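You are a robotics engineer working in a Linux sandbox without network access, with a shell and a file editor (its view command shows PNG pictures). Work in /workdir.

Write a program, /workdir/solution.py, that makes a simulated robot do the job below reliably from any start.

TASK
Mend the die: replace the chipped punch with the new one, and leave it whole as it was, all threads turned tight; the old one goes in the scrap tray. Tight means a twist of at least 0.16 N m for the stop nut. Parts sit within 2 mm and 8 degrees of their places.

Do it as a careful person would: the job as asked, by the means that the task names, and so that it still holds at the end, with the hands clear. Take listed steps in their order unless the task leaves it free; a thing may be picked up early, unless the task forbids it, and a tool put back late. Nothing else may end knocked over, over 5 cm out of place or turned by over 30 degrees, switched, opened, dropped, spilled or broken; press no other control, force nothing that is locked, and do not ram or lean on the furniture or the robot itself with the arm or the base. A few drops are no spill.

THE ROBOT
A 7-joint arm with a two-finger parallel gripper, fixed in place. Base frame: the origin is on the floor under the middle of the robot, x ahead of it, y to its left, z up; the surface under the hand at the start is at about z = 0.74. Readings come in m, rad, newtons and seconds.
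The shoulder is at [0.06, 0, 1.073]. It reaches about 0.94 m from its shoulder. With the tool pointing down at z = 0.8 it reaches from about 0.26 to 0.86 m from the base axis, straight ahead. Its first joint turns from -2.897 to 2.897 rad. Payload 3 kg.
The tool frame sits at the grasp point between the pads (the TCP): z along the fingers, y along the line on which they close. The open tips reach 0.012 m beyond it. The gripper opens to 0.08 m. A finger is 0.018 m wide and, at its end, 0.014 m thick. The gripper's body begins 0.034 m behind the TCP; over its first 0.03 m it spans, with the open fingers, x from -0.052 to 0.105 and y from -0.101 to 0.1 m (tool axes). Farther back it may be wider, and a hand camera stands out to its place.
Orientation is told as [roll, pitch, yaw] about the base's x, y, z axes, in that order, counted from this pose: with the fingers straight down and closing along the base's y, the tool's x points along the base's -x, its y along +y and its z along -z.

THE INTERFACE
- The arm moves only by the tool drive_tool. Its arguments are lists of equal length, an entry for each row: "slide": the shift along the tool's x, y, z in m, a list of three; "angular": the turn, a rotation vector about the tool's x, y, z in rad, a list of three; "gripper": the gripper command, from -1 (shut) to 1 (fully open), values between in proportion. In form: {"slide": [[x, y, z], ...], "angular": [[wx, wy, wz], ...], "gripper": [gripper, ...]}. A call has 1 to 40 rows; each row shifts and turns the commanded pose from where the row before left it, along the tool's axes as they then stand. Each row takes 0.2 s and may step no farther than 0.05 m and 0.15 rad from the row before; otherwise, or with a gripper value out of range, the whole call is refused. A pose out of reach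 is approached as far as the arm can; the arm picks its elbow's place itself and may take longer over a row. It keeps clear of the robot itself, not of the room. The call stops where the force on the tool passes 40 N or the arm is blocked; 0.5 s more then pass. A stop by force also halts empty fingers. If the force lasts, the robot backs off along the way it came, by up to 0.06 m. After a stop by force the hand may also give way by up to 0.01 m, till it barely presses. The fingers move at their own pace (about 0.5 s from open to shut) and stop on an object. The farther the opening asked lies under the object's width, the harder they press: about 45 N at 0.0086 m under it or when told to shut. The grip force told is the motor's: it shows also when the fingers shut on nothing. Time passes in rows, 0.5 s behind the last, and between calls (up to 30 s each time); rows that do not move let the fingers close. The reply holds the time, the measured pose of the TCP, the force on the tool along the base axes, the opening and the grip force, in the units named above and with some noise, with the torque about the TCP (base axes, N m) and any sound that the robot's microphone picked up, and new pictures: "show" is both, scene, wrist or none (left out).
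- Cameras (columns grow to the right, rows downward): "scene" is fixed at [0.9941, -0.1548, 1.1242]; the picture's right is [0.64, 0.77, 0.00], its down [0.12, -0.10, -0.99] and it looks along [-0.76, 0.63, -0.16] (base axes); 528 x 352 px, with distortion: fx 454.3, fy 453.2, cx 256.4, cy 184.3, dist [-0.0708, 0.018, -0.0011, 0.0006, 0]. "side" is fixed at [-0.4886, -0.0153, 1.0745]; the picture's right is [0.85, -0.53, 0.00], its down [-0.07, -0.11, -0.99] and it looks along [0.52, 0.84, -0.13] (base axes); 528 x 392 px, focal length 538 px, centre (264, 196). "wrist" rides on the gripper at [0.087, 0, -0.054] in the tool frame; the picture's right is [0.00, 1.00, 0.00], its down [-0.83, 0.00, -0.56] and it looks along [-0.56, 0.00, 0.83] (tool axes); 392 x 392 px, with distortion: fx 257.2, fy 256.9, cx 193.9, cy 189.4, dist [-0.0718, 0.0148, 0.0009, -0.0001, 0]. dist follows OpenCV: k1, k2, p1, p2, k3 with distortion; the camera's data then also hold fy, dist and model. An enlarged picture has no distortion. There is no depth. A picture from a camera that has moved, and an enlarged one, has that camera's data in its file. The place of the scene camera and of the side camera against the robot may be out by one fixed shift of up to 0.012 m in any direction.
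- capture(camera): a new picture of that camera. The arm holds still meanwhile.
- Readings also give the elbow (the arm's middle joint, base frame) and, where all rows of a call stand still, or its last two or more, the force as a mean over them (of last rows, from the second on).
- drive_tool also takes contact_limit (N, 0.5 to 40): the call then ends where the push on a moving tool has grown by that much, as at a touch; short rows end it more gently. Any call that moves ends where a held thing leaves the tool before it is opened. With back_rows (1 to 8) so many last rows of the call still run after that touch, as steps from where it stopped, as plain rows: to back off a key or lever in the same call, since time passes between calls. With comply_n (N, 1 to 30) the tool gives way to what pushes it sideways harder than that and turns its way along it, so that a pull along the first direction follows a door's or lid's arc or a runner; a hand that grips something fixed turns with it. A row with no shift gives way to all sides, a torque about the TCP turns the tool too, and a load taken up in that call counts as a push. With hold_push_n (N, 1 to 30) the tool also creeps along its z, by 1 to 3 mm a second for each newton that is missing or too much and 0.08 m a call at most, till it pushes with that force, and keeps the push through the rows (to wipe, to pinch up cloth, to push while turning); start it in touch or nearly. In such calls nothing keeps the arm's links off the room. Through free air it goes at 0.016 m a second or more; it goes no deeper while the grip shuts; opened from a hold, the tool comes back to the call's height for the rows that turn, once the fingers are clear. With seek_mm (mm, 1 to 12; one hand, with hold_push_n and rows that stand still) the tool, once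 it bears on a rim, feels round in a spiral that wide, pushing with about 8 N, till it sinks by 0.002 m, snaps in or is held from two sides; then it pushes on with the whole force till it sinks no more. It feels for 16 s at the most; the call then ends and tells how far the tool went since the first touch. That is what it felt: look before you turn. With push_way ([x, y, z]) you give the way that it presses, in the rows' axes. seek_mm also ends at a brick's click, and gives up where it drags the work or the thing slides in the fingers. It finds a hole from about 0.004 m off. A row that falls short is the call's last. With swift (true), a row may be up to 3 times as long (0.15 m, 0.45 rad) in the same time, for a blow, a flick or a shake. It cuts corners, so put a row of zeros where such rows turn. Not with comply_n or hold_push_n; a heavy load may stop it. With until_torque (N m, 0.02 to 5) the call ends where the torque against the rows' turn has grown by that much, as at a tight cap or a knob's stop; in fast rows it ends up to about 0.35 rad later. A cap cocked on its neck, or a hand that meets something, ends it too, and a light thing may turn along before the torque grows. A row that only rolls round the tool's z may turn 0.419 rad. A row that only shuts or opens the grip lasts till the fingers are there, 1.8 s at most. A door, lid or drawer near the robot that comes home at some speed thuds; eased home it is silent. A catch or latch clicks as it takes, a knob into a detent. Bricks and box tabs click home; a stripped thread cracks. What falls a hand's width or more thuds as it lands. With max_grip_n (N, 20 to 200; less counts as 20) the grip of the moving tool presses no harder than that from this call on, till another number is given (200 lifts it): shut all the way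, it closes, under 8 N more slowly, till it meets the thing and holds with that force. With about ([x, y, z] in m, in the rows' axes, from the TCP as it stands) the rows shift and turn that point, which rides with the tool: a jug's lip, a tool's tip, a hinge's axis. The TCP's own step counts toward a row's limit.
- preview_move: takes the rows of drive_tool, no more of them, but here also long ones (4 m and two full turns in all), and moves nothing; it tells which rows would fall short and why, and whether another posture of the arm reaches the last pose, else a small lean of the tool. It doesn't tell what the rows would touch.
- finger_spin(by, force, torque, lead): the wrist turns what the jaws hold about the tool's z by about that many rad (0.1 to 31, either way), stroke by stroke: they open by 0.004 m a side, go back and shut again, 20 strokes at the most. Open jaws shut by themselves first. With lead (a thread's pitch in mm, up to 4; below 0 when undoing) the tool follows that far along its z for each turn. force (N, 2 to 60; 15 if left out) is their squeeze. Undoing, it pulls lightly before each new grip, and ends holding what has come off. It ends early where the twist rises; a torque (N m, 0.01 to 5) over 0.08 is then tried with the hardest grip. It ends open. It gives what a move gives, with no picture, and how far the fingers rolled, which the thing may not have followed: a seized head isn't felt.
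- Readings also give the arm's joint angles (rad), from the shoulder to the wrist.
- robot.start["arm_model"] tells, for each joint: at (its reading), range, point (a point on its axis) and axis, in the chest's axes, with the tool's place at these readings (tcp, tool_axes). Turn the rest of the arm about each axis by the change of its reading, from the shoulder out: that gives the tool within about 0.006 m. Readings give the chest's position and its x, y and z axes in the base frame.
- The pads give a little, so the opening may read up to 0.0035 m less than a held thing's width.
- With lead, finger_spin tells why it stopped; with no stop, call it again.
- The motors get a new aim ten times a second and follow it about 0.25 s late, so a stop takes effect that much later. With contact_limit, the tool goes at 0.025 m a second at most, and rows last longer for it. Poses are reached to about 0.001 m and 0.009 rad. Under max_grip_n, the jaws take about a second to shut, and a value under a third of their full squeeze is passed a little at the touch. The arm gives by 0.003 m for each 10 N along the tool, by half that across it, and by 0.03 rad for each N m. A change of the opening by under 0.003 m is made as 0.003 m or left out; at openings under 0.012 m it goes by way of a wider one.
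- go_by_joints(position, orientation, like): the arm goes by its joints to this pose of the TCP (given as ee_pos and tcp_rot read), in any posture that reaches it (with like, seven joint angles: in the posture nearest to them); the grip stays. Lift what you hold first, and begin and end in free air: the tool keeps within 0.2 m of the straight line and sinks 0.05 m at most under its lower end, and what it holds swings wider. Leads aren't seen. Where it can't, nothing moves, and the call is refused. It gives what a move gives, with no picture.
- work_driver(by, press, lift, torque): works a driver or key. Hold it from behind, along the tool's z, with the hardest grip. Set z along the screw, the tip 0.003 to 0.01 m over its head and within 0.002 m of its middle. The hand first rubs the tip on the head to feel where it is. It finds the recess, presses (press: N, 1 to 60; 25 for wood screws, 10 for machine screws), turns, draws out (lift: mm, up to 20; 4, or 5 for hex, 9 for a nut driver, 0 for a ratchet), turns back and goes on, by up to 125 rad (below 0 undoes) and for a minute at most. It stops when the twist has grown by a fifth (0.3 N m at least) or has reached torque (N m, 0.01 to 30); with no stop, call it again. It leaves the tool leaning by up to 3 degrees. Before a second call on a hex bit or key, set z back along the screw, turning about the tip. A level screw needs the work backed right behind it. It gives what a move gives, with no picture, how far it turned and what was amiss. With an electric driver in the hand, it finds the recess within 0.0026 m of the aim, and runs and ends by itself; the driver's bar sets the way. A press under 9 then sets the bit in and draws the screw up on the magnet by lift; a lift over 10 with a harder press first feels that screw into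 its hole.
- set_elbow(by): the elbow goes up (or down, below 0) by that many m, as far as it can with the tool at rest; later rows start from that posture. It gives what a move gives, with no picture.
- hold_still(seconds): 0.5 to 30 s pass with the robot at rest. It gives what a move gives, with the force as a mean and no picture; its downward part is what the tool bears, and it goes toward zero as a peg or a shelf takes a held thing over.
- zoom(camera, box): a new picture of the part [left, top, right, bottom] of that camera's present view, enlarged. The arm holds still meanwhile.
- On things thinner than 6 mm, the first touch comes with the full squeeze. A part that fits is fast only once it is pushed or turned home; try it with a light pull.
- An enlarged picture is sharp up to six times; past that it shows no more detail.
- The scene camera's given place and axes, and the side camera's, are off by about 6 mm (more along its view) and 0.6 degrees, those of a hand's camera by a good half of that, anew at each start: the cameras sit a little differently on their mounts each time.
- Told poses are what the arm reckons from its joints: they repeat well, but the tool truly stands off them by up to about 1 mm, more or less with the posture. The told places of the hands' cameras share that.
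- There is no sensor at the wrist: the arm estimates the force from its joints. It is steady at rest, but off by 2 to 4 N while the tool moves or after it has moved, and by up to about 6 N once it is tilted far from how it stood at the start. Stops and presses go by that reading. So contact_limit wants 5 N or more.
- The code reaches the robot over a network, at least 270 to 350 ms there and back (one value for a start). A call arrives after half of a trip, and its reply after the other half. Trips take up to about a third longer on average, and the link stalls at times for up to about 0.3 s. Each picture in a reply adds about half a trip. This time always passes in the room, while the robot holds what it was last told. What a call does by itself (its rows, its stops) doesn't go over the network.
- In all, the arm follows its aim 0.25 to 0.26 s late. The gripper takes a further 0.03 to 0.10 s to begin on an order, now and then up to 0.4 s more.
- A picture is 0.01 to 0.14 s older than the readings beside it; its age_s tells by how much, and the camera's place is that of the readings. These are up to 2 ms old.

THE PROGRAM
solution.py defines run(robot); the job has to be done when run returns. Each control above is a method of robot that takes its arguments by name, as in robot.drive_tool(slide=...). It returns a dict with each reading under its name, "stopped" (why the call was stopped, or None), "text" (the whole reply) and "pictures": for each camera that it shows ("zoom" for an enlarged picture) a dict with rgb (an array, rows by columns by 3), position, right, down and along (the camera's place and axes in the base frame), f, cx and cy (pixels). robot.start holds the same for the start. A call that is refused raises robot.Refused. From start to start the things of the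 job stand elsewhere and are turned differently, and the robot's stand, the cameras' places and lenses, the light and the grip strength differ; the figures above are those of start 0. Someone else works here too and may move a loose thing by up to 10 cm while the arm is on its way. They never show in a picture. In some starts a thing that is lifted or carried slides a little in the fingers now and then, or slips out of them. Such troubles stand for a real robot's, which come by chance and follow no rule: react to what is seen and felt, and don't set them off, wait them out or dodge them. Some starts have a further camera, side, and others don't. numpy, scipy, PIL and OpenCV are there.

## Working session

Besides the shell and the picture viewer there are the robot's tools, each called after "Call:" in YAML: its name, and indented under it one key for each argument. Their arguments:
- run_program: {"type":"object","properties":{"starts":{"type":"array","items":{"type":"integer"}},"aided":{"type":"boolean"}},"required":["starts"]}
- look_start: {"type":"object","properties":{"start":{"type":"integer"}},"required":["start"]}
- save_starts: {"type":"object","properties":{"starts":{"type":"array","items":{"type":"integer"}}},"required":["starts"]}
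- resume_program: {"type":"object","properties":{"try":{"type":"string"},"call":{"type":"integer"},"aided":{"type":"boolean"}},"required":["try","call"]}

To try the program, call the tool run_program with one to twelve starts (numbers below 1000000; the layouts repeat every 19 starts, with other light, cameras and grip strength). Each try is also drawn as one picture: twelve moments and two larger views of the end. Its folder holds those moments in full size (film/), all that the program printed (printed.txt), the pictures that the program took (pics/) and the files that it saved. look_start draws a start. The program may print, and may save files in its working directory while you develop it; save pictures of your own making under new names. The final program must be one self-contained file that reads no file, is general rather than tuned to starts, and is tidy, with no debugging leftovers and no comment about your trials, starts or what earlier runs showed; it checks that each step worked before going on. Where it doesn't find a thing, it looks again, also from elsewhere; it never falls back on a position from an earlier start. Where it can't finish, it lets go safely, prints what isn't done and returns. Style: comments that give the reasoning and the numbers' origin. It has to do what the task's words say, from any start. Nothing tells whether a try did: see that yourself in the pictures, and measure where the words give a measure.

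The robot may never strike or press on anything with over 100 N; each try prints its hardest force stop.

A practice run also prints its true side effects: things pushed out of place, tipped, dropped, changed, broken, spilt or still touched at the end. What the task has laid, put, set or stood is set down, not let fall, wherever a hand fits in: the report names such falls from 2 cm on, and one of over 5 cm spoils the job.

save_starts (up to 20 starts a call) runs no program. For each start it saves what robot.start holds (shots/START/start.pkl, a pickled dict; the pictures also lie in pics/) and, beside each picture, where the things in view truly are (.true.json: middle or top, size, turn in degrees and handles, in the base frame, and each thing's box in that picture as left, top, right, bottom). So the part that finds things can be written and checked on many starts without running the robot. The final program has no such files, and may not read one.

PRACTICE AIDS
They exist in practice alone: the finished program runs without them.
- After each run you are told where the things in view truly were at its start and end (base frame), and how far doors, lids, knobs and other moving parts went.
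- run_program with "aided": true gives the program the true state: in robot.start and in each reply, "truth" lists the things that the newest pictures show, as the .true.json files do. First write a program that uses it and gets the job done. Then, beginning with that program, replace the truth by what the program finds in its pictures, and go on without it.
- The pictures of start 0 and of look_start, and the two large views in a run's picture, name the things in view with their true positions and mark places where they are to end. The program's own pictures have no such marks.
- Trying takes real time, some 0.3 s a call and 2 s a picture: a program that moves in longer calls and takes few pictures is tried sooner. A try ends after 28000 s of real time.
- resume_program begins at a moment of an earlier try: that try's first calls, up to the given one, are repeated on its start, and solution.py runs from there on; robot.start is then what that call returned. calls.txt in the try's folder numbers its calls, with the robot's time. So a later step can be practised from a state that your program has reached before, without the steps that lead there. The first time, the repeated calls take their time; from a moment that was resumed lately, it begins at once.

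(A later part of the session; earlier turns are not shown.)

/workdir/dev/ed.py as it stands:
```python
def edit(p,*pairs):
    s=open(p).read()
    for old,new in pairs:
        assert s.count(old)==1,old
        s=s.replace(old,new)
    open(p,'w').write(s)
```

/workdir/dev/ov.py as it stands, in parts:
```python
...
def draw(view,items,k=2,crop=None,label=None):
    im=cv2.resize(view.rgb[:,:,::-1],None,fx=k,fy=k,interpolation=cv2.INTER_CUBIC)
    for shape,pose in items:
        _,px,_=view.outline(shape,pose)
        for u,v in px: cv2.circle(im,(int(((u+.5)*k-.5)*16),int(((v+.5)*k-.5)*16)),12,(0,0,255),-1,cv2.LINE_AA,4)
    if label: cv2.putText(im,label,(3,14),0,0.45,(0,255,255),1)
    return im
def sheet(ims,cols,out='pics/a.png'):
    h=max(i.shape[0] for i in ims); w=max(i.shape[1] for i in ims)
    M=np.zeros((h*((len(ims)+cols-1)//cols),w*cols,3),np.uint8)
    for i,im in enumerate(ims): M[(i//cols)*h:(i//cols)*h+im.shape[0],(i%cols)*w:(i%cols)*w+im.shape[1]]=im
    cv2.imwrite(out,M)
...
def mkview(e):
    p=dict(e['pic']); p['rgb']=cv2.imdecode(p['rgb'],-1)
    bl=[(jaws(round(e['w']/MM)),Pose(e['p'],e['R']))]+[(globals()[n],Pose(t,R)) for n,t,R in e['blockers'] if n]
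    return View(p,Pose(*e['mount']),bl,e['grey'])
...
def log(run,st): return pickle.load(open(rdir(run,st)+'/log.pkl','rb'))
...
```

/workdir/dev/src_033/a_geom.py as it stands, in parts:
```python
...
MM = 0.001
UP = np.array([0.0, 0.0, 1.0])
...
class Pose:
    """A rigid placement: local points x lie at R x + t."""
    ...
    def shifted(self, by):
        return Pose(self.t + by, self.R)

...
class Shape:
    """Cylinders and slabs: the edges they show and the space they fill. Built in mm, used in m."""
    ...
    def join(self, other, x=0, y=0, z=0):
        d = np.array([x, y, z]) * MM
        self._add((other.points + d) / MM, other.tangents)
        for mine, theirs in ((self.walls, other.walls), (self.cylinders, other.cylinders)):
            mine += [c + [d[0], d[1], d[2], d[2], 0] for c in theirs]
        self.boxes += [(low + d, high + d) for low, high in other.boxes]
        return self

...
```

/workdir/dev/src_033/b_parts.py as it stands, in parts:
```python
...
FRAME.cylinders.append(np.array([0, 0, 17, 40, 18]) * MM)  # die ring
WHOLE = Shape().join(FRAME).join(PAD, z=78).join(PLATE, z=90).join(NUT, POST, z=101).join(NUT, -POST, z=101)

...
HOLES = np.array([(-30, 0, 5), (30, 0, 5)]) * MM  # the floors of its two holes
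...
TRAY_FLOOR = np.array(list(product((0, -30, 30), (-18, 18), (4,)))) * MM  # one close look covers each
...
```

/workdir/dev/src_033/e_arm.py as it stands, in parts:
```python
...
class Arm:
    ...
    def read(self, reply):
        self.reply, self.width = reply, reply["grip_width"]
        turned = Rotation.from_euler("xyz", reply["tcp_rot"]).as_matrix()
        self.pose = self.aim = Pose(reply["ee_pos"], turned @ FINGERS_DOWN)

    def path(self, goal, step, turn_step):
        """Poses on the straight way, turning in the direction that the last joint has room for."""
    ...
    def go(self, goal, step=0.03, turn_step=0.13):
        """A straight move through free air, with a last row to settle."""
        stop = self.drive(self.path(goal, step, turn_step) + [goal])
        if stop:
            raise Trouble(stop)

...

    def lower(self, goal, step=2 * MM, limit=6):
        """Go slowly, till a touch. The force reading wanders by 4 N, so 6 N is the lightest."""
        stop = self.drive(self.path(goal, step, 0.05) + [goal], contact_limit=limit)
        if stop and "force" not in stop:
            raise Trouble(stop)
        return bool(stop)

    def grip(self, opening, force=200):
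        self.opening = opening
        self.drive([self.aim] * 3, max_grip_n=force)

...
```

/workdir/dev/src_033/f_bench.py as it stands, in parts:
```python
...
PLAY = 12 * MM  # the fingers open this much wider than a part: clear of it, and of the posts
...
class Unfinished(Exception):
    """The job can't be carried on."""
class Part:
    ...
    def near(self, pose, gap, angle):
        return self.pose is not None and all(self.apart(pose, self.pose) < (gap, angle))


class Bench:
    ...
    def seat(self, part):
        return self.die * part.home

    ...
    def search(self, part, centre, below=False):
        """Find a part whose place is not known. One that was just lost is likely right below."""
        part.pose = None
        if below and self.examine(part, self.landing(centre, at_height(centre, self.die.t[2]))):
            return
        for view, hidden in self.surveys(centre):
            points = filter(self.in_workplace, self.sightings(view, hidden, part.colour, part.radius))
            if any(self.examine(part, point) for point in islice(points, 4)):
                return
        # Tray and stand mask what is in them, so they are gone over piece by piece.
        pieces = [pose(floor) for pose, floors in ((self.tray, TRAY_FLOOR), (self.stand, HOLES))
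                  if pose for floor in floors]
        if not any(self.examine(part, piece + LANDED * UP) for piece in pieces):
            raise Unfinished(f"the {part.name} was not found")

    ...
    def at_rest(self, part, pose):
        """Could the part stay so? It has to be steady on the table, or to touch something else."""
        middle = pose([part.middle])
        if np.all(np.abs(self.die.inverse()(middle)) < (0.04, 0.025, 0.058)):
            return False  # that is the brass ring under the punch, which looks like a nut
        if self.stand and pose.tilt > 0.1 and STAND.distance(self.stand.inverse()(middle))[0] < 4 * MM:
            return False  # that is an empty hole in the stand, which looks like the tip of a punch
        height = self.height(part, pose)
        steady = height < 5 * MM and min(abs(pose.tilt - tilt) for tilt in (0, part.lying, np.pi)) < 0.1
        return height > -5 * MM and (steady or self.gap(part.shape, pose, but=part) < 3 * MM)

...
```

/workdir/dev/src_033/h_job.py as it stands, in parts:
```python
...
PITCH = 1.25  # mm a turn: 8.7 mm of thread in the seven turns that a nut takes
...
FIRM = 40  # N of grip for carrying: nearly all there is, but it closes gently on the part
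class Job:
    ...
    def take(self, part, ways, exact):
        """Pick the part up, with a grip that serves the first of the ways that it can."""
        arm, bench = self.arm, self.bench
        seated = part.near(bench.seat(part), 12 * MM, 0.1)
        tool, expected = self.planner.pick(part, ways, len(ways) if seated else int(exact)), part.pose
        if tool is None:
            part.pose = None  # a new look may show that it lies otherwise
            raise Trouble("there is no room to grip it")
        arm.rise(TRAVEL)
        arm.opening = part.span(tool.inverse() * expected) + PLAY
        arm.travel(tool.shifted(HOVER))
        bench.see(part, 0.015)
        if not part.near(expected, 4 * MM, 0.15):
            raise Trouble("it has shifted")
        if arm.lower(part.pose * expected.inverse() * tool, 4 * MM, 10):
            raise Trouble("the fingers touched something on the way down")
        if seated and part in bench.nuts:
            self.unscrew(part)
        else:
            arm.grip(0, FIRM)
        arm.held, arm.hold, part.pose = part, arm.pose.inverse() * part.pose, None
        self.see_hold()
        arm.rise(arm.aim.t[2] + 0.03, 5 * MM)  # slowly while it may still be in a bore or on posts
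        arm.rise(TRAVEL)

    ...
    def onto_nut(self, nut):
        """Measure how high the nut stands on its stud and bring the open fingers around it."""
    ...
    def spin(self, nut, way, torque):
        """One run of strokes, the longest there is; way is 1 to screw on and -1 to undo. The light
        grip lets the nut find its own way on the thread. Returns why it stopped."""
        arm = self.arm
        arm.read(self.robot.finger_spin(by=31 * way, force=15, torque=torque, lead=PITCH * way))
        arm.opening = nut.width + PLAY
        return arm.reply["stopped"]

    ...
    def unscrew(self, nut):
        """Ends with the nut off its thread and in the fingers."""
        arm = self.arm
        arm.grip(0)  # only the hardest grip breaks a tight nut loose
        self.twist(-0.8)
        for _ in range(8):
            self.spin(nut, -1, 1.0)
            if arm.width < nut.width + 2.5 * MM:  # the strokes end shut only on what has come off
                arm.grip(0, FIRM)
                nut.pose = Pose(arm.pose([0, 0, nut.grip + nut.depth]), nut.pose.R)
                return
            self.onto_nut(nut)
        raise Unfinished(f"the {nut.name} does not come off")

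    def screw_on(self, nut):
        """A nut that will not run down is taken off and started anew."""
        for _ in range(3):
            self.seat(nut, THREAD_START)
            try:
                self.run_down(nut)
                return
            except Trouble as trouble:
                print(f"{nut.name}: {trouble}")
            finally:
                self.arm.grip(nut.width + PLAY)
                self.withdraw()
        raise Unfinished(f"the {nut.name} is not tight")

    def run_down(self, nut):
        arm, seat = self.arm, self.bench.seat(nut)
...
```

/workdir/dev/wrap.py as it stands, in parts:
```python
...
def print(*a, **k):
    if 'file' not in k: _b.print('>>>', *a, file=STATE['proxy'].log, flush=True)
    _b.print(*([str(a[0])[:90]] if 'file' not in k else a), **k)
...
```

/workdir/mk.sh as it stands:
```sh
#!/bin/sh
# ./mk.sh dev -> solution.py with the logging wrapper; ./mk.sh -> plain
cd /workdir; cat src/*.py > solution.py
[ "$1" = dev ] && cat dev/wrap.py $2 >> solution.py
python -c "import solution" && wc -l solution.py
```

```bash
cd /workdir && sed -i 's/arm\.lower(/arm.creep(/; s/def lower(/def creep(/' src/*.py && cat > /tmp/e4.py <<'EOF'
import sys; sys.path.insert(0,'dev')
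from ed import edit
edit('src/h_job.py',
('''        for _ in range(8):
            self.spin(nut, -1, 1.0)
            if arm.width < nut.width + 2.5 * MM:  # the strokes end shut only on what has come off
                arm.grip(0, FIRM)
                nut.pose = Pose(arm.pose([0, 0, nut.grip + nut.depth]), nut.pose.R)
                return
            self.onto_nut(nut)
        raise Unfinished(f"the {nut.name} does not come off")
''','''        for _ in range(8):
            level = nut.pose.t[2]
            self.spin(nut, -1, 1.0)
            if arm.width < nut.width + 2.5 * MM:  # the strokes end shut only on what has come off
                arm.grip(0, FIRM)
                break
            self.onto_nut(nut)
            # They can also miss the thread's end: then the nut turns, but rises no more.
            if nut.pose.t[2] < level + PITCH * MM and self.lifts_off():
                break
        else:
            raise Unfinished(f"the {nut.name} does not come off")
        nut.pose = Pose(arm.pose([0, 0, nut.grip + nut.depth]), nut.pose.R)

    def lifts_off(self):
        """Try the nut between the fingers with a light pull; the arm gives by 3 mm under it."""
        arm = self.arm
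        arm.grip(0, FIRM)
        start = arm.aim
        caught = arm.creep(start.shifted(8 * MM * UP), MM, 10)
        if caught:
            arm.go(start)
        return not caught
'''))
edit('src/b_parts.py',
('''WHOLE = Shape()''','''LEDGES = np.array([(-25, 0, 68), (25, 0, 68), *product((-66, -22, 22, 66), (-32, 32), (17,))]) * MM  # room for a part
WHOLE = Shape()'''))
edit('src/f_bench.py',
('''        # Tray and stand mask what is in them, so they are gone over piece by piece.
        pieces = [pose(floor) for pose, floors in ((self.tray, TRAY_FLOOR), (self.stand, HOLES))
                  if pose for floor in floors]
''','''        # Die, tray and stand mask what is on or in them, so they are gone over piece by piece.
        holders = ((self.die, [part.home.t]), (self.tray, TRAY_FLOOR), (self.stand, HOLES), (self.die, LEDGES))
        pieces = [pose(floor) for pose, floors in holders if pose for floor in floors]
'''),
('''< (0.04, 0.025, 0.058)):
            return False  # that is the brass ring under the punch, which looks like a nut
''','''< (0.066, 0.025, 0.058)):
            return False  # that is the brass ring, which looks like a nut, or a spring, like a punch
        if any(other.near(pose, 4 * MM, np.inf) for other in self.parts if other is not part):
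            return False  # that is its twin
'''))
EOF
python /tmp/e4.py; awk 'length>120' src/*.py; grep -n "lower" src/*.py dev/drop2.py; grep -n "^FOUND\|^LIKELY\|^SURE" -B1 -A1 src/*.py
```

```text
src/c_vision.py-102-# Bare steel mirrors the table, so a third of its outline may not show.
src/c_vision.py:103:SURE, FOUND, LIKELY = 0.72, 0.6, 0.48
src/c_vision.py-104-
```

```bash
cd /workdir && cat > /tmp/sc.py <<'EOF'
import glob,re
for f in sorted(glob.glob('runs/035_*/trace.txt')+glob.glob('runs/021_*/trace.txt')+glob.glob('runs/024_*/trace.txt')):
    looks=[]; out=[]
    L=open(f).read().split('\n')
    for i,l in enumerate(L):
        if ' zoom ' in l and 'any_pose' in l: looks.append([])
        m=re.match(r'\s+fit any_pose (\w+) ([\d.]+)',l)
        if m: looks[-1].append((float(m[2]),m[1]))
        if l.startswith('>>>   found'):
            nxt=next((re.match(r'\s+fit see \w+ ([\d.]+)',k)[1] for k in L[i:] if re.match(r'\s+fit see \w+ ([\d.]+)',k)),None)
            b=max(looks[-1])
            if b[0]<0.72: out.append(f"{b[1]}:{'/'.join(str(max(k)[0]) for k in looks[-2:] if k)}>{nxt}")
    print(f[5:-10],' '.join(out))
EOF
python /tmp/sc.py
```

```text
021_start1 
021_start10 
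021_start11 
021_start14 
021_start2 PAD:0.85/0.69>0.55
021_start3 PAD:0.59/0.69>0.38 PAD:0.59/0.66>0.38 PAD:0.88/0.61>0.38 PAD:0.53/0.66>0.19 PAD:0.59/0.68>0.66 PAD:0.68/0.62>0.66 PAD:0.51/0.61>0.66 PAD:0.61/0.62>0.66
021_start6 
021_start9 
024_start1 
024_start12 
024_start4 PUNCH:0.59/0.71>0.85
024_start9 PUNCH:0.5/0.54>0.51
035_start1 PUNCH:0.72/0.59>0.90 PAD:0.53/0.5>0.42
035_start10 PUNCH:0.79/0.65>0.74
035_start12 
035_start14 PUNCH:0.65/0.67>0.90 PUNCH:0.76/0.71>0.74 PUNCH:0.6/0.56>0.89 PLATE:0.68/0.64>0.65
035_start2 
035_start3 
035_start5 PUNCH:0.67/0.71>0.75
035_start6 
035_start8 
035_start9 PUNCH:0.69/0.61>0.90
```

```bash
cd /workdir && cat dev/drop2.py > dev/drop3.py && cat >> dev/drop3.py <<'EOF'
_onto = Job.onto_nut
def _pulled(self, nut):
    _onto(self, nut)
    if nut is self.bench.nuts[1] and _sys._getframe(1).f_code.co_name == 'unscrew':
        start = self.arm.aim; off = _lifts(self)
        print(f'  test pull at {(nut.pose.t[2] - self.bench.seat(nut).t[2]) / MM:.1f}: {off}')
        self.arm.go(start); self.arm.grip(nut.width + PLAY)
Job.onto_nut = _pulled
_lifts = Job.lifts_off
def _lifted(self):
    off = _lifts(self); print(f'  PULL {off}'); return off
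Job.lifts_off = _lifted
EOF
./mk.sh dev dev/drop3.py
```

```text
1716 solution.py
```

Call:
run_program:
  starts: [2,6,8,11,13,16]

```text
start 2: the program ran to its end; ended at 903 s after 283 calls; force stops 0; side effects: none; picture: runs/036_start2/film.png
truly, at the start (base frame, m): die ring middle [0.659, 0.41, 0.769], turned -90.0 degrees; die spring middle [0.659, 0.462, 0.778], turned -90.0 degrees; die spring middle [0.659, 0.358, 0.778], turned -90.0 degrees; punch plate middle [0.66, 0.41, 0.803], turned -90.0 degrees; punch middle [0.788, 0.329, 0.758], turned -145.0 degrees; backing pad middle [0.66, 0.41, 0.824], turned -90.0 degrees; shank plate middle [0.66, 0.41, 0.847], turned -90.0 degrees; stop nut middle [0.659, 0.462, 0.847], turned -90.0 degrees; stop nut middle [0.659, 0.358, 0.847], turned -90.0 degrees; chipped punch middle [0.66, 0.41, 0.804], turned -90.0 degrees; die scrap top [0.679, 0.075, 0.744], turned -90.0 degrees
truly, at the end (base frame, m): die ring middle [0.659, 0.41, 0.769], turned -90.0 degrees; die spring middle [0.659, 0.462, 0.778], turned -90.0 degrees; die spring middle [0.659, 0.358, 0.778], turned -90.0 degrees; punch plate middle [0.66, 0.41, 0.803], turned -90.0 degrees; punch middle [0.788, 0.329, 0.758], turned -145.0 degrees; backing pad middle [0.66, 0.41, 0.824], turned -90.0 degrees; shank plate middle [0.66, 0.41, 0.847], turned -90.0 degrees; stop nut middle [0.625, 0.447, 0.765], turned 39.0 degrees; stop nut middle [0.659, 0.358, 0.847], turned -90.0 degrees; chipped punch middle [0.66, 0.41, 0.804], turned -90.0 degrees; die scrap top [0.679, 0.075, 0.744], turned -90.0 degrees; die leaflet middle [0.933, 0.428, 0.873], turned -86.0 degrees; punch stand middle [0.76, 0.22, 0.751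], turned -90.0 degrees; scrap tray middle [0.679, 0.075, 0.755], turned -90.0 degrees
  found [ 80. 129.  18.] tilt 0
left nut: DROP travel [-33. -40. 184.]
  found [-37. -34.  26.] tilt 0
left nut: it is not where it should be
  found [-37. -34.  26.] tilt 0
left nut: it is not where it should be
  found [-37. -34.  25.] tilt 0
left nut: it is not where it should be
  found [-37. -35.  25.] tilt 0
left nut: it is not where it should be
  found [-37. -35.  25.] tilt 0
left nut: it is not where it should be
  found [-37. -35.  25.] tilt 0
left nut: it is not where it should be
  found [-37. -35.  25.] tilt 0
left nut: it is not where it should be
  found [-37. -35.  25.] tilt 0
left nut: it is not where it should be
  found [-37. -35.  25.] tilt 0
left nut: it is not where it should be
  found [-37. -35.  25.] tilt 0
left nut: it is not where it should be
  found [-37. -35.  24.] tilt 0
left nut: it is not where it should be
Stopped: the left nut would not go to its place. Not done: take off the left nut; take off

start 6: the program ran to its end; ended at 5916 s after 2388 calls; force stops 0; side effects: die nut0 was dropped, not set down; die nut1 was dropped, not set down; die top was dropped, not set down; picture: runs/036_start6/film.png
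truly, at the start (base frame, m): die ring middle [0.459, 0.615, 0.769], turned -45.0 degrees; die spring middle [0.423, 0.652, 0.778], turned -45.0 degrees; die spring middle [0.496, 0.578, 0.778], turned -45.0 degrees; punch plate middle [0.459, 0.615, 0.803], turned -45.0 degrees; punch middle [0.648, 0.47, 0.758], turned -62.0 degrees; backing pad middle [0.459, 0.615, 0.824], turned -45.0 degrees; shank plate middle [0.459, 0.615, 0.847], turned -45.0 degrees; stop nut middle [0.423, 0.652, 0.847], turned -45.0 degrees; stop nut middle [0.496, 0.578, 0.847], turned -45.0 degrees; chipped punch middle [0.459, 0.615, 0.804], turned -45.0 degrees; die scrap top [0.71, 0.392, 0.744], turned -45.0 degrees
truly, at the end (base frame, m): die ring middle [0.459, 0.615, 0.769], turned -45.0 degrees; die spring middle [0.423, 0.652, 0.778], turned -45.0 degrees; die spring middle [0.496, 0.578, 0.778], turned -45.0 degrees; punch plate middle [0.459, 0.615, 0.803], turned -45.0 degrees; punch middle [0.648, 0.47, 0.758], turned -62.0 degrees; backing pad middle [0.459, 0.615, 0.824], turned -45.0 degrees; shank plate middle [0.374, 0.548, 0.758], turned -52.0 degrees; stop nut middle [0.353, 0.48, 0.746], turned 101.0 degrees; stop nut middle [0.331, 0.585, 0.748], turned -108.0 degrees; die scrap top [0.71, 0.392, 0.744], turned -45.0 degrees; die leaflet middle [0.502, 0.825, 0.873], turned -45.0 degrees; punch stand middle [0.664, 0.551, 0.751], turned -45.0 degrees; scrap tray middle [0.71, 0.392, 0.755], turned -45.0 degrees
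  found [236.  32.  19.] tilt 0
left nut: DROP travel [-14. -83. 185.]
  found [-15. -78.   6.] tilt 0
  test pull at 3.2: False
  test pull at 6.4: False
right nut: DROP travel [ 11. -38. 185.]
  found [  4. -79.   7.] tilt 0
shank plate: DROP travel [ 47. -37. 184.]
  found [ 0. -0. 78.] tilt 0
shank plate: there is no room to grip it
  found [ -8.  -6. 102.] tilt 0
shank plate: it is not where it should be
  found [ 0. -0. 76.] tilt 0
shank plate: there is no room to grip it
  found [ 0. -1. 79.] tilt 0
shank plate: there is no room to grip it
  found [ 0. -1. 79.] tilt 0
shank plate: there is no room to grip it
  found [ 6. -1. 77.] tilt 0
shank plate: there is no room to grip it
  found [-0. -1. 77.] tilt 0
shank plate: there is no room to grip it
  found [ 0. -0. 76.] tilt 0
shank plate: there is no room to grip it
  found [ 0. -0. 78.] tilt 0
shank plate: there is no room to grip it
  found [ 0.  0. 76.] tilt 0
shank plate: there is no room to grip it
  found [ 1. -2. 78.] tilt 6
shank plate: there is no room to grip it
Stopped: the shank plate would not go to its place. Not done: take off the shank plate; ta

start 8: the program ran to its end; ended at 2560 s after 503 calls; force stops 0; side effects: die pad on the floor; picture: runs/036_start8/film.png
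truly, at the start (base frame, m): die ring middle [0.659, 0.21, 0.769], turned -90.0 degrees; die spring middle [0.659, 0.262, 0.778], turned -90.0 degrees; die spring middle [0.659, 0.158, 0.778], turned -90.0 degrees; punch plate middle [0.66, 0.21, 0.803], turned -90.0 degrees; punch middle [0.732, 0.353, 0.758], turned -97.0 degrees; backing pad middle [0.66, 0.21, 0.824], turned -90.0 degrees; shank plate middle [0.66, 0.21, 0.847], turned -90.0 degrees; stop nut middle [0.659, 0.262, 0.847], turned -90.0 degrees; stop nut middle [0.66, 0.158, 0.847], turned -90.0 degrees; chipped punch middle [0.66, 0.21, 0.804], turned -90.0 degrees; die scrap top [0.679, -0.125, 0.744], turned -90.0 degrees
truly, at the end (base frame, m): die ring middle [0.659, 0.21, 0.769], turned -90.0 degrees; die spring middle [0.659, 0.262, 0.778], turned -90.0 degrees; die spring middle [0.659, 0.158, 0.778], turned -90.0 degrees; punch plate middle [0.66, 0.21, 0.803], turned -90.0 degrees; punch middle [0.732, 0.353, 0.758], turned -97.0 degrees; backing pad middle [-0.251, 0.013, 0.017], turned 120.0 degrees; shank plate middle [0.55, 0.071, 0.757], turned -90.0 degrees; stop nut middle [0.549, 0.21, 0.747], turned 82.0 degrees; stop nut middle [0.549, 0.279, 0.747], turned 149.0 degrees; chipped punch middle [0.66, 0.21, 0.804], turned -90.0 degrees; die scrap top [0.679, -0.125, 0.744], turned -90.0 degrees; die leaflet middle [0.899, 0.227, 0.873], turned -91.0 degrees; punch stand middle [0.76, 0.02, 0.751], turned -90.0 degrees; scrap tray middle [0.679, -0.125, 0.755], turned -90.0 degrees
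  found [-143.   73.   19.] tilt 0
left nut: DROP rise [-52.  -1. 185.]
  found [-53.   0. 115.] tilt 0
  PULL True
  test pull at 4.1: False
  test pull at 7.1: False
right nut: DROP rise [ 52.  -0. 185.]
  found [ 52.  -0. 116.] tilt 0
shank plate: DROP travel [ 141. -110.  184.]
  found [ 153. -117.   17.] tilt 0
backing pad: DROP travel [-47. -36. 184.]
Stopped: the backing pad was not found. Not done: take off the backing pad; put the chippe

start 11: the program ran to its end; ended at 1997 s after 704 calls; force stops 0; side effects: die nut0 was dropped, not set down; die top was dropped, not set down; die punch was dropped, not set down; die pad was dropped, not set down; picture: runs/036_start11/film.png
truly, at the start (base frame, m): die ring middle [0.659, -0.09, 0.769], turned -90.0 degrees; die spring middle [0.659, -0.038, 0.778], turned -90.0 degrees; die spring middle [0.659, -0.142, 0.778], turned -90.0 degrees; punch plate middle [0.66, -0.09, 0.803], turned -90.0 degrees; punch middle [0.685, 0.013, 0.758], turned 103.0 degrees; backing pad middle [0.66, -0.09, 0.824], turned -90.0 degrees; shank plate middle [0.66, -0.09, 0.847], turned -90.0 degrees; stop nut middle [0.66, -0.038, 0.847], turned -90.0 degrees; stop nut middle [0.66, -0.142, 0.847], turned -90.0 degrees; chipped punch middle [0.66, -0.09, 0.804], turned -90.0 degrees; die scrap top [0.679, -0.425, 0.744], turned -90.0 degrees
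truly, at the end (base frame, m): die ring middle [0.659, -0.09, 0.769], turned -90.0 degrees; die spring middle [0.659, -0.038, 0.778], turned -90.0 degrees; die spring middle [0.66, -0.142, 0.778], turned -90.0 degrees; punch plate middle [0.659, -0.09, 0.803], turned -90.0 degrees; punch middle [0.659, -0.09, 0.804], turned 132.0 degrees; backing pad middle [0.545, -0.096, 0.746], turned -143.0 degrees; shank plate middle [0.55, -0.229, 0.757], turned -90.0 degrees; stop nut middle [0.473, -0.137, 0.754], turned -94.0 degrees; stop nut middle [0.564, 0.055, 0.747], turned 129.0 degrees; chipped punch middle [0.68, -0.426, 0.762], turned -52.0 degrees; die scrap top [0.68, -0.425, 0.744], turned -90.0 degrees; punch stand middle [0.76, -0.28, 0.751], turned -90.0 degrees; scrap tray middle [0.68, -0.425, 0.755], turned -90.0 degrees; die leaflet middle [0.941, -0.098, 0.873], turned -88.0 degrees
  found [-104.   26.   19.] tilt 0
  PULL True
left nut: DROP travel [-31. -43. 186.]
  found [-40. -79.   7.] tilt 0
  test pull at 3.3: False
  test pull at 6.4: False
  test pull at 7.9: True
  test pull at 7.9: True
  PULL True
right nut: DROP rise [ 53.  -0. 185.]
  found [ 52.   0. 115.] tilt 0
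  test pull at 7.6: True
  PULL True
shank plate: DROP rise [ -1.   0. 186.]
  found [  0.  -0. 107.] tilt 0
backing pad: DROP travel [-117.  -94.  185.]
  found [-86. -63.   6.] tilt 0
backing pad: the spot for it is not bare
chipped punch: DROP travel [ 56.   4. 185.]
  found [15.  2. 86.] tilt 0
new punch: DROP travel [-44.  10. 185.]
  found [-122.  152.   12.] tilt 81
backing pad: DROP travel [-104. -127.  185.]
  found [-133. -163.    6.] tilt 0
shank plate: DROP travel [  0.  -0. 185.]
  found [  16. -158.   17.] tilt 0
shank plate: it stopped -7.3 mm above its place
shank plate: it stopped -6.9 mm above its place
shank plate: stopped in row 8: the held thing left the tool; the commanded pose is now the
  found [ 140. -110.   17.] tilt 0
shank plate: it stopped -7.7 mm above its place
shank plate: it is not where it should be
  found [-0.  0. 99.] tilt 0
shank plate: it stopped -7.1 mm above its place
shank plate: it stopped -7.2 mm above its place
shank plate: it stopped -7.3 mm above its place
shank plate: it stopped -7.3 mm above its place
Stopped: the shank plate would not go to its place. Not done: fit the shank plate; screw t

start 13: the program ran to its end; ended at 2844 s after 926 calls; force stops 0; side effects: die pad was dropped, not set down; die top was dropped, not set down; die nut1 was dropped, not set down; picture: runs/036_start13/film.png
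truly, at the start (base frame, m): die ring middle [0.659, 0.11, 0.769], turned -90.0 degrees; die spring middle [0.659, 0.162, 0.778], turned -90.0 degrees; die spring middle [0.659, 0.058, 0.778], turned -90.0 degrees; punch plate middle [0.66, 0.11, 0.803], turned -90.0 degrees; punch middle [0.748, 0.253, 0.758], turned -1.0 degrees; backing pad middle [0.66, 0.11, 0.824], turned -90.0 degrees; shank plate middle [0.66, 0.11, 0.847], turned -90.0 degrees; stop nut middle [0.66, 0.162, 0.847], turned -90.0 degrees; stop nut middle [0.66, 0.058, 0.847], turned -90.0 degrees; chipped punch middle [0.66, 0.11, 0.804], turned -90.0 degrees; die scrap top [0.679, -0.225, 0.744], turned -90.0 degrees
truly, at the end (base frame, m): die ring middle [0.659, 0.11, 0.769], turned -90.0 degrees; die spring middle [0.659, 0.162, 0.778], turned -82.0 degrees; die spring middle [0.66, 0.058, 0.778], turned -107.0 degrees; punch plate middle [0.66, 0.11, 0.803], turned -90.0 degrees; punch middle [0.66, 0.11, 0.804], turned 10.0 degrees; backing pad middle [0.659, 0.11, 0.824], turned -164.0 degrees; shank plate middle [0.66, 0.11, 0.847], turned -90.0 degrees; stop nut middle [0.659, 0.162, 0.847], turned -120.0 degrees; stop nut middle [0.659, 0.058, 0.847], turned -74.0 degrees; chipped punch middle [0.68, -0.224, 0.762], turned -99.0 degrees; die scrap top [0.68, -0.225, 0.744], turned -90.0 degrees; punch stand middle [0.76, -0.08, 0.751], turned -90.0 degrees; die leaflet middle [0.945, 0.14, 0.873], turned -92.0 degrees; scrap tray middle [0.68, -0.225, 0.755], turned -90.0 degrees
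  found [-143.   89.   18.] tilt 0
  PULL True
left nut: DROP rise [-52.  -0. 186.]
  found [-52.   0. 115.] tilt 0
  test pull at 3.5: False
  test pull at 6.3: False
right nut: DROP rise [ 52.  -0. 185.]
  found [-68. -49.  13.] tilt 93
right nut: it has shifted
right nut: the spot for it is not bare
shank plate: DROP travel [   1. -230.  184.]
  found [   2. -194.   18.] tilt 0
backing pad: DROP travel [-140. -111.  186.]
  found [-107.  -82.    6.] tilt 0
chipped punch: DROP travel [ 55.   3. 185.]
  found [-0.  1. 64.] tilt 0
new punch: DROP rise [-143.   88.  185.]
  found [-145.   65.   13.] tilt 75
backing pad: DROP travel [-69. -55. 186.]
  found [-94. -74.   7.] tilt 0
backing pad: stopped in row 4: the held thing left the tool; the commanded pose is now the
  found [-93. -75.   7.] tilt 0
shank plate: DROP travel [  1.   0. 186.]
  found [  42. -267.   17.] tilt 0
left nut: it is not where it should be
  found [ -71. -154.    7.] tilt 0
left nut: DROP rise [ -70. -154.   92.]
  found [ -72. -153.    7.] tilt 0
The left nut is tight: it holds 0.32 N m.
right nut: it is not where it should be
  found [  63. -134.   14.] tilt 91
right nut: DROP travel [  21. -119.  185.]
  found [  1. -86.   5.] tilt 178
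right nut: it is not where it should be
  found [  73. -111.   13.] tilt 92
right nut: stopped in row 5: the held thing left the tool; the commanded pose is now the m
  found [  10. -154.    7.] tilt 0
The right nut is tight: it holds 0.29 N m.
The die is mended.

start 16: the program ran to its end; ended at 5117 s after 1181 calls; force stops 0; side effects: die pad was dropped, not set down; die top was dropped, not set down; die punch was dropped, not set down; die punch old was dropped, not set down; die nut1 was dropped, not set down; die nut0 was dropped, not set down; picture: runs/036_start16/film.png
truly, at the start (base frame, m): die ring middle [0.759, 0.31, 0.769], turned -90.0 degrees; die spring middle [0.759, 0.362, 0.778], turned -90.0 degrees; die spring middle [0.759, 0.258, 0.778], turned -90.0 degrees; punch plate middle [0.76, 0.31, 0.803], turned -90.0 degrees; punch middle [0.856, 0.149, 0.758], turned 103.0 degrees; backing pad middle [0.76, 0.31, 0.824], turned -90.0 degrees; shank plate middle [0.76, 0.31, 0.847], turned -90.0 degrees; stop nut middle [0.76, 0.362, 0.847], turned -90.0 degrees; stop nut middle [0.76, 0.258, 0.847], turned -90.0 degrees; chipped punch middle [0.76, 0.31, 0.804], turned -90.0 degrees; die scrap top [0.779, -0.025, 0.744], turned -90.0 degrees
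truly, at the end (base frame, m): die ring middle [0.759, 0.31, 0.769], turned -90.0 degrees; die spring middle [0.76, 0.362, 0.778], turned -90.0 degrees; die spring middle [0.76, 0.258, 0.778], turned -90.0 degrees; punch plate middle [0.759, 0.31, 0.803], turned -90.0 degrees; punch middle [0.759, 0.31, 0.804], turned -88.0 degrees; backing pad middle [0.76, 0.31, 0.824], turned -116.0 degrees; shank plate middle [0.76, 0.31, 0.847], turned -90.0 degrees; stop nut middle [0.199, 0.096, 0.052], turned -56.0 degrees; stop nut middle [0.759, 0.362, 0.847], turned 15.0 degrees; chipped punch middle [0.78, -0.024, 0.755], turned 173.0 degrees; die scrap top [0.78, -0.025, 0.744], turned -90.0 degrees; punch stand middle [0.819, 0.183, 0.751], turned -118.0 degrees; die leaflet middle [1.044, 0.308, 0.873], turned -87.0 degrees; scrap tray middle [0.78, -0.025, 0.755], turned -90.0 degrees
  found [162.  96.  18.] tilt 0
left nut: DROP rise [-51.   0. 184.]
  found [-52.  -0. 115.] tilt 0
  test pull at 3.1: False
  test pull at 6.3: False
right nut: DROP travel [-27. -71. 184.]
  found [-21. -65.   7.] tilt 0
shank plate: DROP travel [ 140. -111.  185.]
  found [102. -79.  17.] tilt 0
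backing pad: DROP rise [  0.   0. 164.]
  found [-0.  1. 84.] tilt 0
chipped punch: DROP travel [139.   8. 184.]
  found [132. -70.  12.] tilt 76
new punch: it is not where it should be
  found [303. 140.  12.] tilt 76
new punch: DROP travel [212.  47. 185.]
  found [212.  58.  12.] tilt 76
backing pad: DROP travel [-22. -19. 185.]
  found [ -52. -102.    6.] tilt 0
shank plate: DROP rise [ 139. -110.   98.]
  found [ 140. -110.   16.] tilt 0
left nut: DROP travel [-42. -22. 186.]
  found [ -86. -101.    6.] tilt 0
The left nut is tight: it holds 0.21 N m.
right nut: it is not where it should be
Stopped: the right nut was not found. Not done: screw the right nut tight; check the tray;
```

```bash
cd /workdir && ./mk.sh && cat > /tmp/v1.py <<'EOF'
exec(open('dev/ov.py').read())
ims=[]
def add(e):
    v=mkview(e); items=[(globals()[f[0]],Pose(f[1],f[2])) for f in sorted(e['fits'],key=lambda f:-f[3])[:1] if f[0]]
    ims.append(draw(v,items,1,label=f"{e['n']} {e['tag']} "+' '.join(f'{f[3]:.2f}' for f in e['fits'])))
L=log('036',2)
for e in L[-4:]: add(e)
L=log('036',6)
i=[k for k,e in enumerate(L) if e['tag']=='any_pose' and e['fits'][0][0]=='PLATE'][0]
for e in L[i:i+8]: add(e)
sheet(ims,4)
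EOF
python /tmp/v1.py; grep "fit see NUT" runs/036_start2/trace.txt | tail -3
```

```text
1595 solution.py
   fit see NUT 0.00 at [0.6113 0.432  0.7589] moved [-15. -15.   0.] tilt 0.0 turn [0. 0. 0.]
   fit see NUT 0.00 at [0.6111 0.432  0.7589] moved [-15. -15.   0.] tilt 0.0 turn [0. 0. 0.]
   fit see NUT 0.00 at [0.6111 0.432  0.7585] moved [-15. -15.   0.] tilt 0.0 turn [0. 0. 0.]
```

View /workdir/pics/a.png

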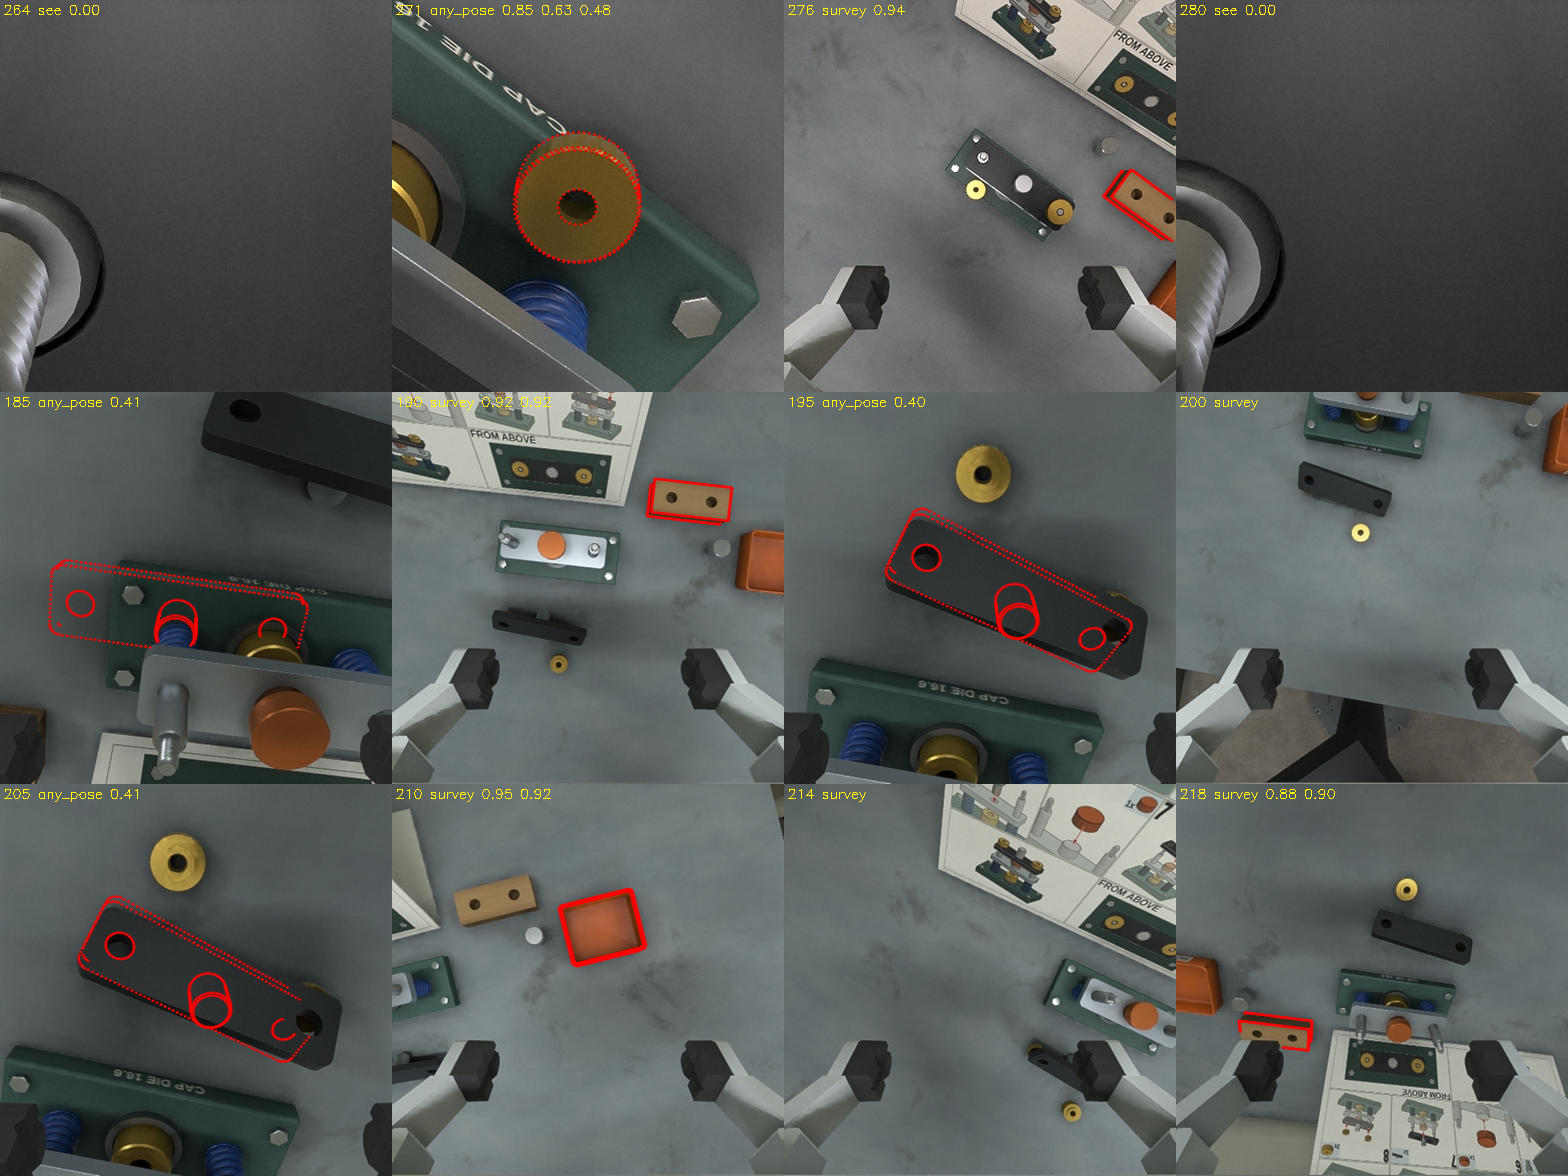

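```bash
cd /workdir && sed -n 96,175p src/c_vision.py; grep -n "resting(\|\.disc\|\.round\b" src/*.py | cut -c1-150
```

```text
        keep = self.inside(pixels) & ~self.blocked(pose(points)) if clip else slice(None)
        return points[keep], pixels[keep], normals[keep]


FAINT = 0.035  # an edge of this log contrast stands clear of the grain and the table's smudges
# A shape's edges agree with a picture by 0.7 to 0.9 where it is, and mostly under 0.45 elsewhere.
# Bare steel mirrors the table, so a third of its outline may not show.
SURE, FOUND, LIKELY = 0.72, 0.6, 0.48


def edge_worth(across, along):
    """0 to 1: is there an edge that runs the expected way? Strong clutter gains nothing."""
    return across ** 2 / (across ** 2 + 6 * along ** 2 + FAINT ** 2)


def agreement(views, shape, pose):
    """Mean worth of the picture's edges where the shape should show some, to within a pixel."""
    worth = []
    for view in views:
        _, pixels, normals = view.outline(shape, pose)
        if len(pixels):
            spots = pixels[:, None] + np.array([-1, 0, 1])[None, :, None] * normals[:, None]
            worth.append(edge_worth(*view.contrast(spots, normals[:, None], 1.0)).max(1))
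    worth = np.concatenate(worth) if worth else np.zeros(0)
    return float(worth.sum() / max(len(worth), 40))


def sweep(views, shape, pose, shifts, blur=1.5, most=80):
    """Edge agreement of the shape at each of many small shifts."""
    total, count = np.zeros(len(shifts)), np.zeros(len(shifts))
    for view in views:
        points, _, normals = view.outline(shape, pose, clip=False)
        pick = np.linspace(0, len(points) - 1, min(most, len(points))).astype(int)
        world = pose(points[pick])[None] + shifts[:, None]
        pixels = view.project(world)
        seen = view.inside(pixels)
        if view.blockers:
            seen &= ~view.blocked(world.reshape(-1, 3)).reshape(seen.shape)
        total += (edge_worth(*view.contrast(pixels, normals[pick][None], blur)) * seen).sum(1)
        count += seen.sum(1)
    return total / np.maximum(count, most / 2)


def grid(*reaches, step):
    """Shifts on a lattice out to the given reach along x, y and z."""
    axes = [np.arange(-round(r / step), round(r / step) + 1) * step for r in reaches]
    return np.stack(np.meshgrid(*axes, indexing="ij"), -1).reshape(-1, 3)


def refine(views, shape, pose, slack, reach=2 * MM):
    """Pull the shape's edges onto the picture's. slack: how far (m, rad) each of the six
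    freedoms may be expected to be off, 0 for one that is known."""
    slack = np.array(slack, float)
    free = np.flatnonzero(slack)
    x = np.zeros(6)
    # Each edge point looks along its normal for the best edge, ever closer by, and a weighted
    # least-squares step moves the shape there. Far-off and weak edges count for little.
    for shrink in (1, 1, 0.6, 0.6, 0.35, 0.35, 0.2, 0.2):
        now = pose.nudged(x)
        rows, wants, weights = [], [], []
        for view in views:
            points, pixels, normals = view.outline(shape, now)
            if len(points) < 8:
                continue
            span = max(2.0, reach * shrink * view.scale(now.t))
            offsets = np.arange(-np.ceil(span) - 1, np.ceil(span) + 1.1, 0.5)
            across, along = view.contrast(pixels[:, None] + offsets[None, :, None] * normals[:, None],
                                          normals[:, None], 1.0)
            a, b, c = across[:, :-2], across[:, 1:-1], across[:, 2:]
            worth = edge_worth(across, along)[:, 1:-1] * ((b >= a) & (b > c))
            best = (worth * b ** 0.3 * np.exp(-(offsets[1:-1] / span) ** 2)).argmax(1)
            i = np.arange(len(points))
            a, b, c = a[i, best], b[i, best], c[i, best]
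            # A parabola through the peak and its neighbours places it between the samples.
            want = offsets[1:-1][best] + (0.25 * (a - c) / np.minimum(a - 2 * b + c, -1e-9)).clip(-0.5, 0.5)
            rows.append(np.column_stack([
                ((view.project(pose.nudged(x + 1e-5 * np.eye(6)[k])(points)) - pixels) * normals).sum(1) / 1e-5
                for k in free]))
            wants.append(want)
            weights.append(worth[i, best] ** 2 / (1 + (want / (0.4 * span)) ** 2) ** 2)
src/c_vision.py:61:        u, v = np.moveaxis(pixels.round().clip(0, self.size - 1).astype(int), -1, 0)
src/c_vision.py:70:                cv2.fillConvexPoly(mask, cv2.convexHull(pixels.round().astype(np.int32)), 1)
src/d_find.py:146:def resting(shape, middle, level, tilt=0.0, heading=0.0):
src/f_bench.py:24:        self.round, self.disc = shape is not PLATE, shape in (NUT, PAD)
src/f_bench.py:25:        self.turns = [Pose(R=turn_z(a)) for a in circle(24 if self.round else 1)]  # that leave it alike
src/f_bench.py:41:        spins = [0] if self.round else circle(4)
src/f_bench.py:53:                lying = resting(PUNCH, np.zeros(3), 0, self.lying, spin)
src/f_bench.py:63:        askew = 0 if self.round else abs(off.heading)
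src/f_bench.py:285:        headings = self.die.heading + (circle(24) if part.round else wrap(circle(24), np.pi)[:12])
src/f_bench.py:288:        for tilts in ((0,), (np.pi,), (part.lying,), (0.4, 0.9, 2.2, 2.7)) if part.round else ((0,),):
src/f_bench.py:291:            guesses = [resting(part.shape, point, level, tilt, heading) for tilt in tilts
src/f_bench.py:292:                       for heading in (headings[:1] if part.round and tilt in (0, np.pi) else headings)]
src/f_bench.py:300:                fits.append((score + 0.08 * (part.disc and pose.tilt > 3) - 0.04 * sunk, pose, score))
src/g_plan.py:77:            standing = resting(part.shape, middle, middle[2], 0, bench.die.heading)
src/g_plan.py:81:        return [(cost + abs(tilt - tilts[0]), resting(part.shape, middle, middle[2], tilt, bench.die.heading + a))
src/g_plan.py:88:        tilts = part.lying + np.array([0, 0.12, 0.24] if part.disc else [0, 0.12, 0.24, 0.45, 0.7])
src/g_plan.py:98:        if part.disc:
src/g_plan.py:100:        if part.round:
src/g_plan.py:112:                poses.append((cost, resting(part.shape, middle, middle[2], tilt, heading)))
```

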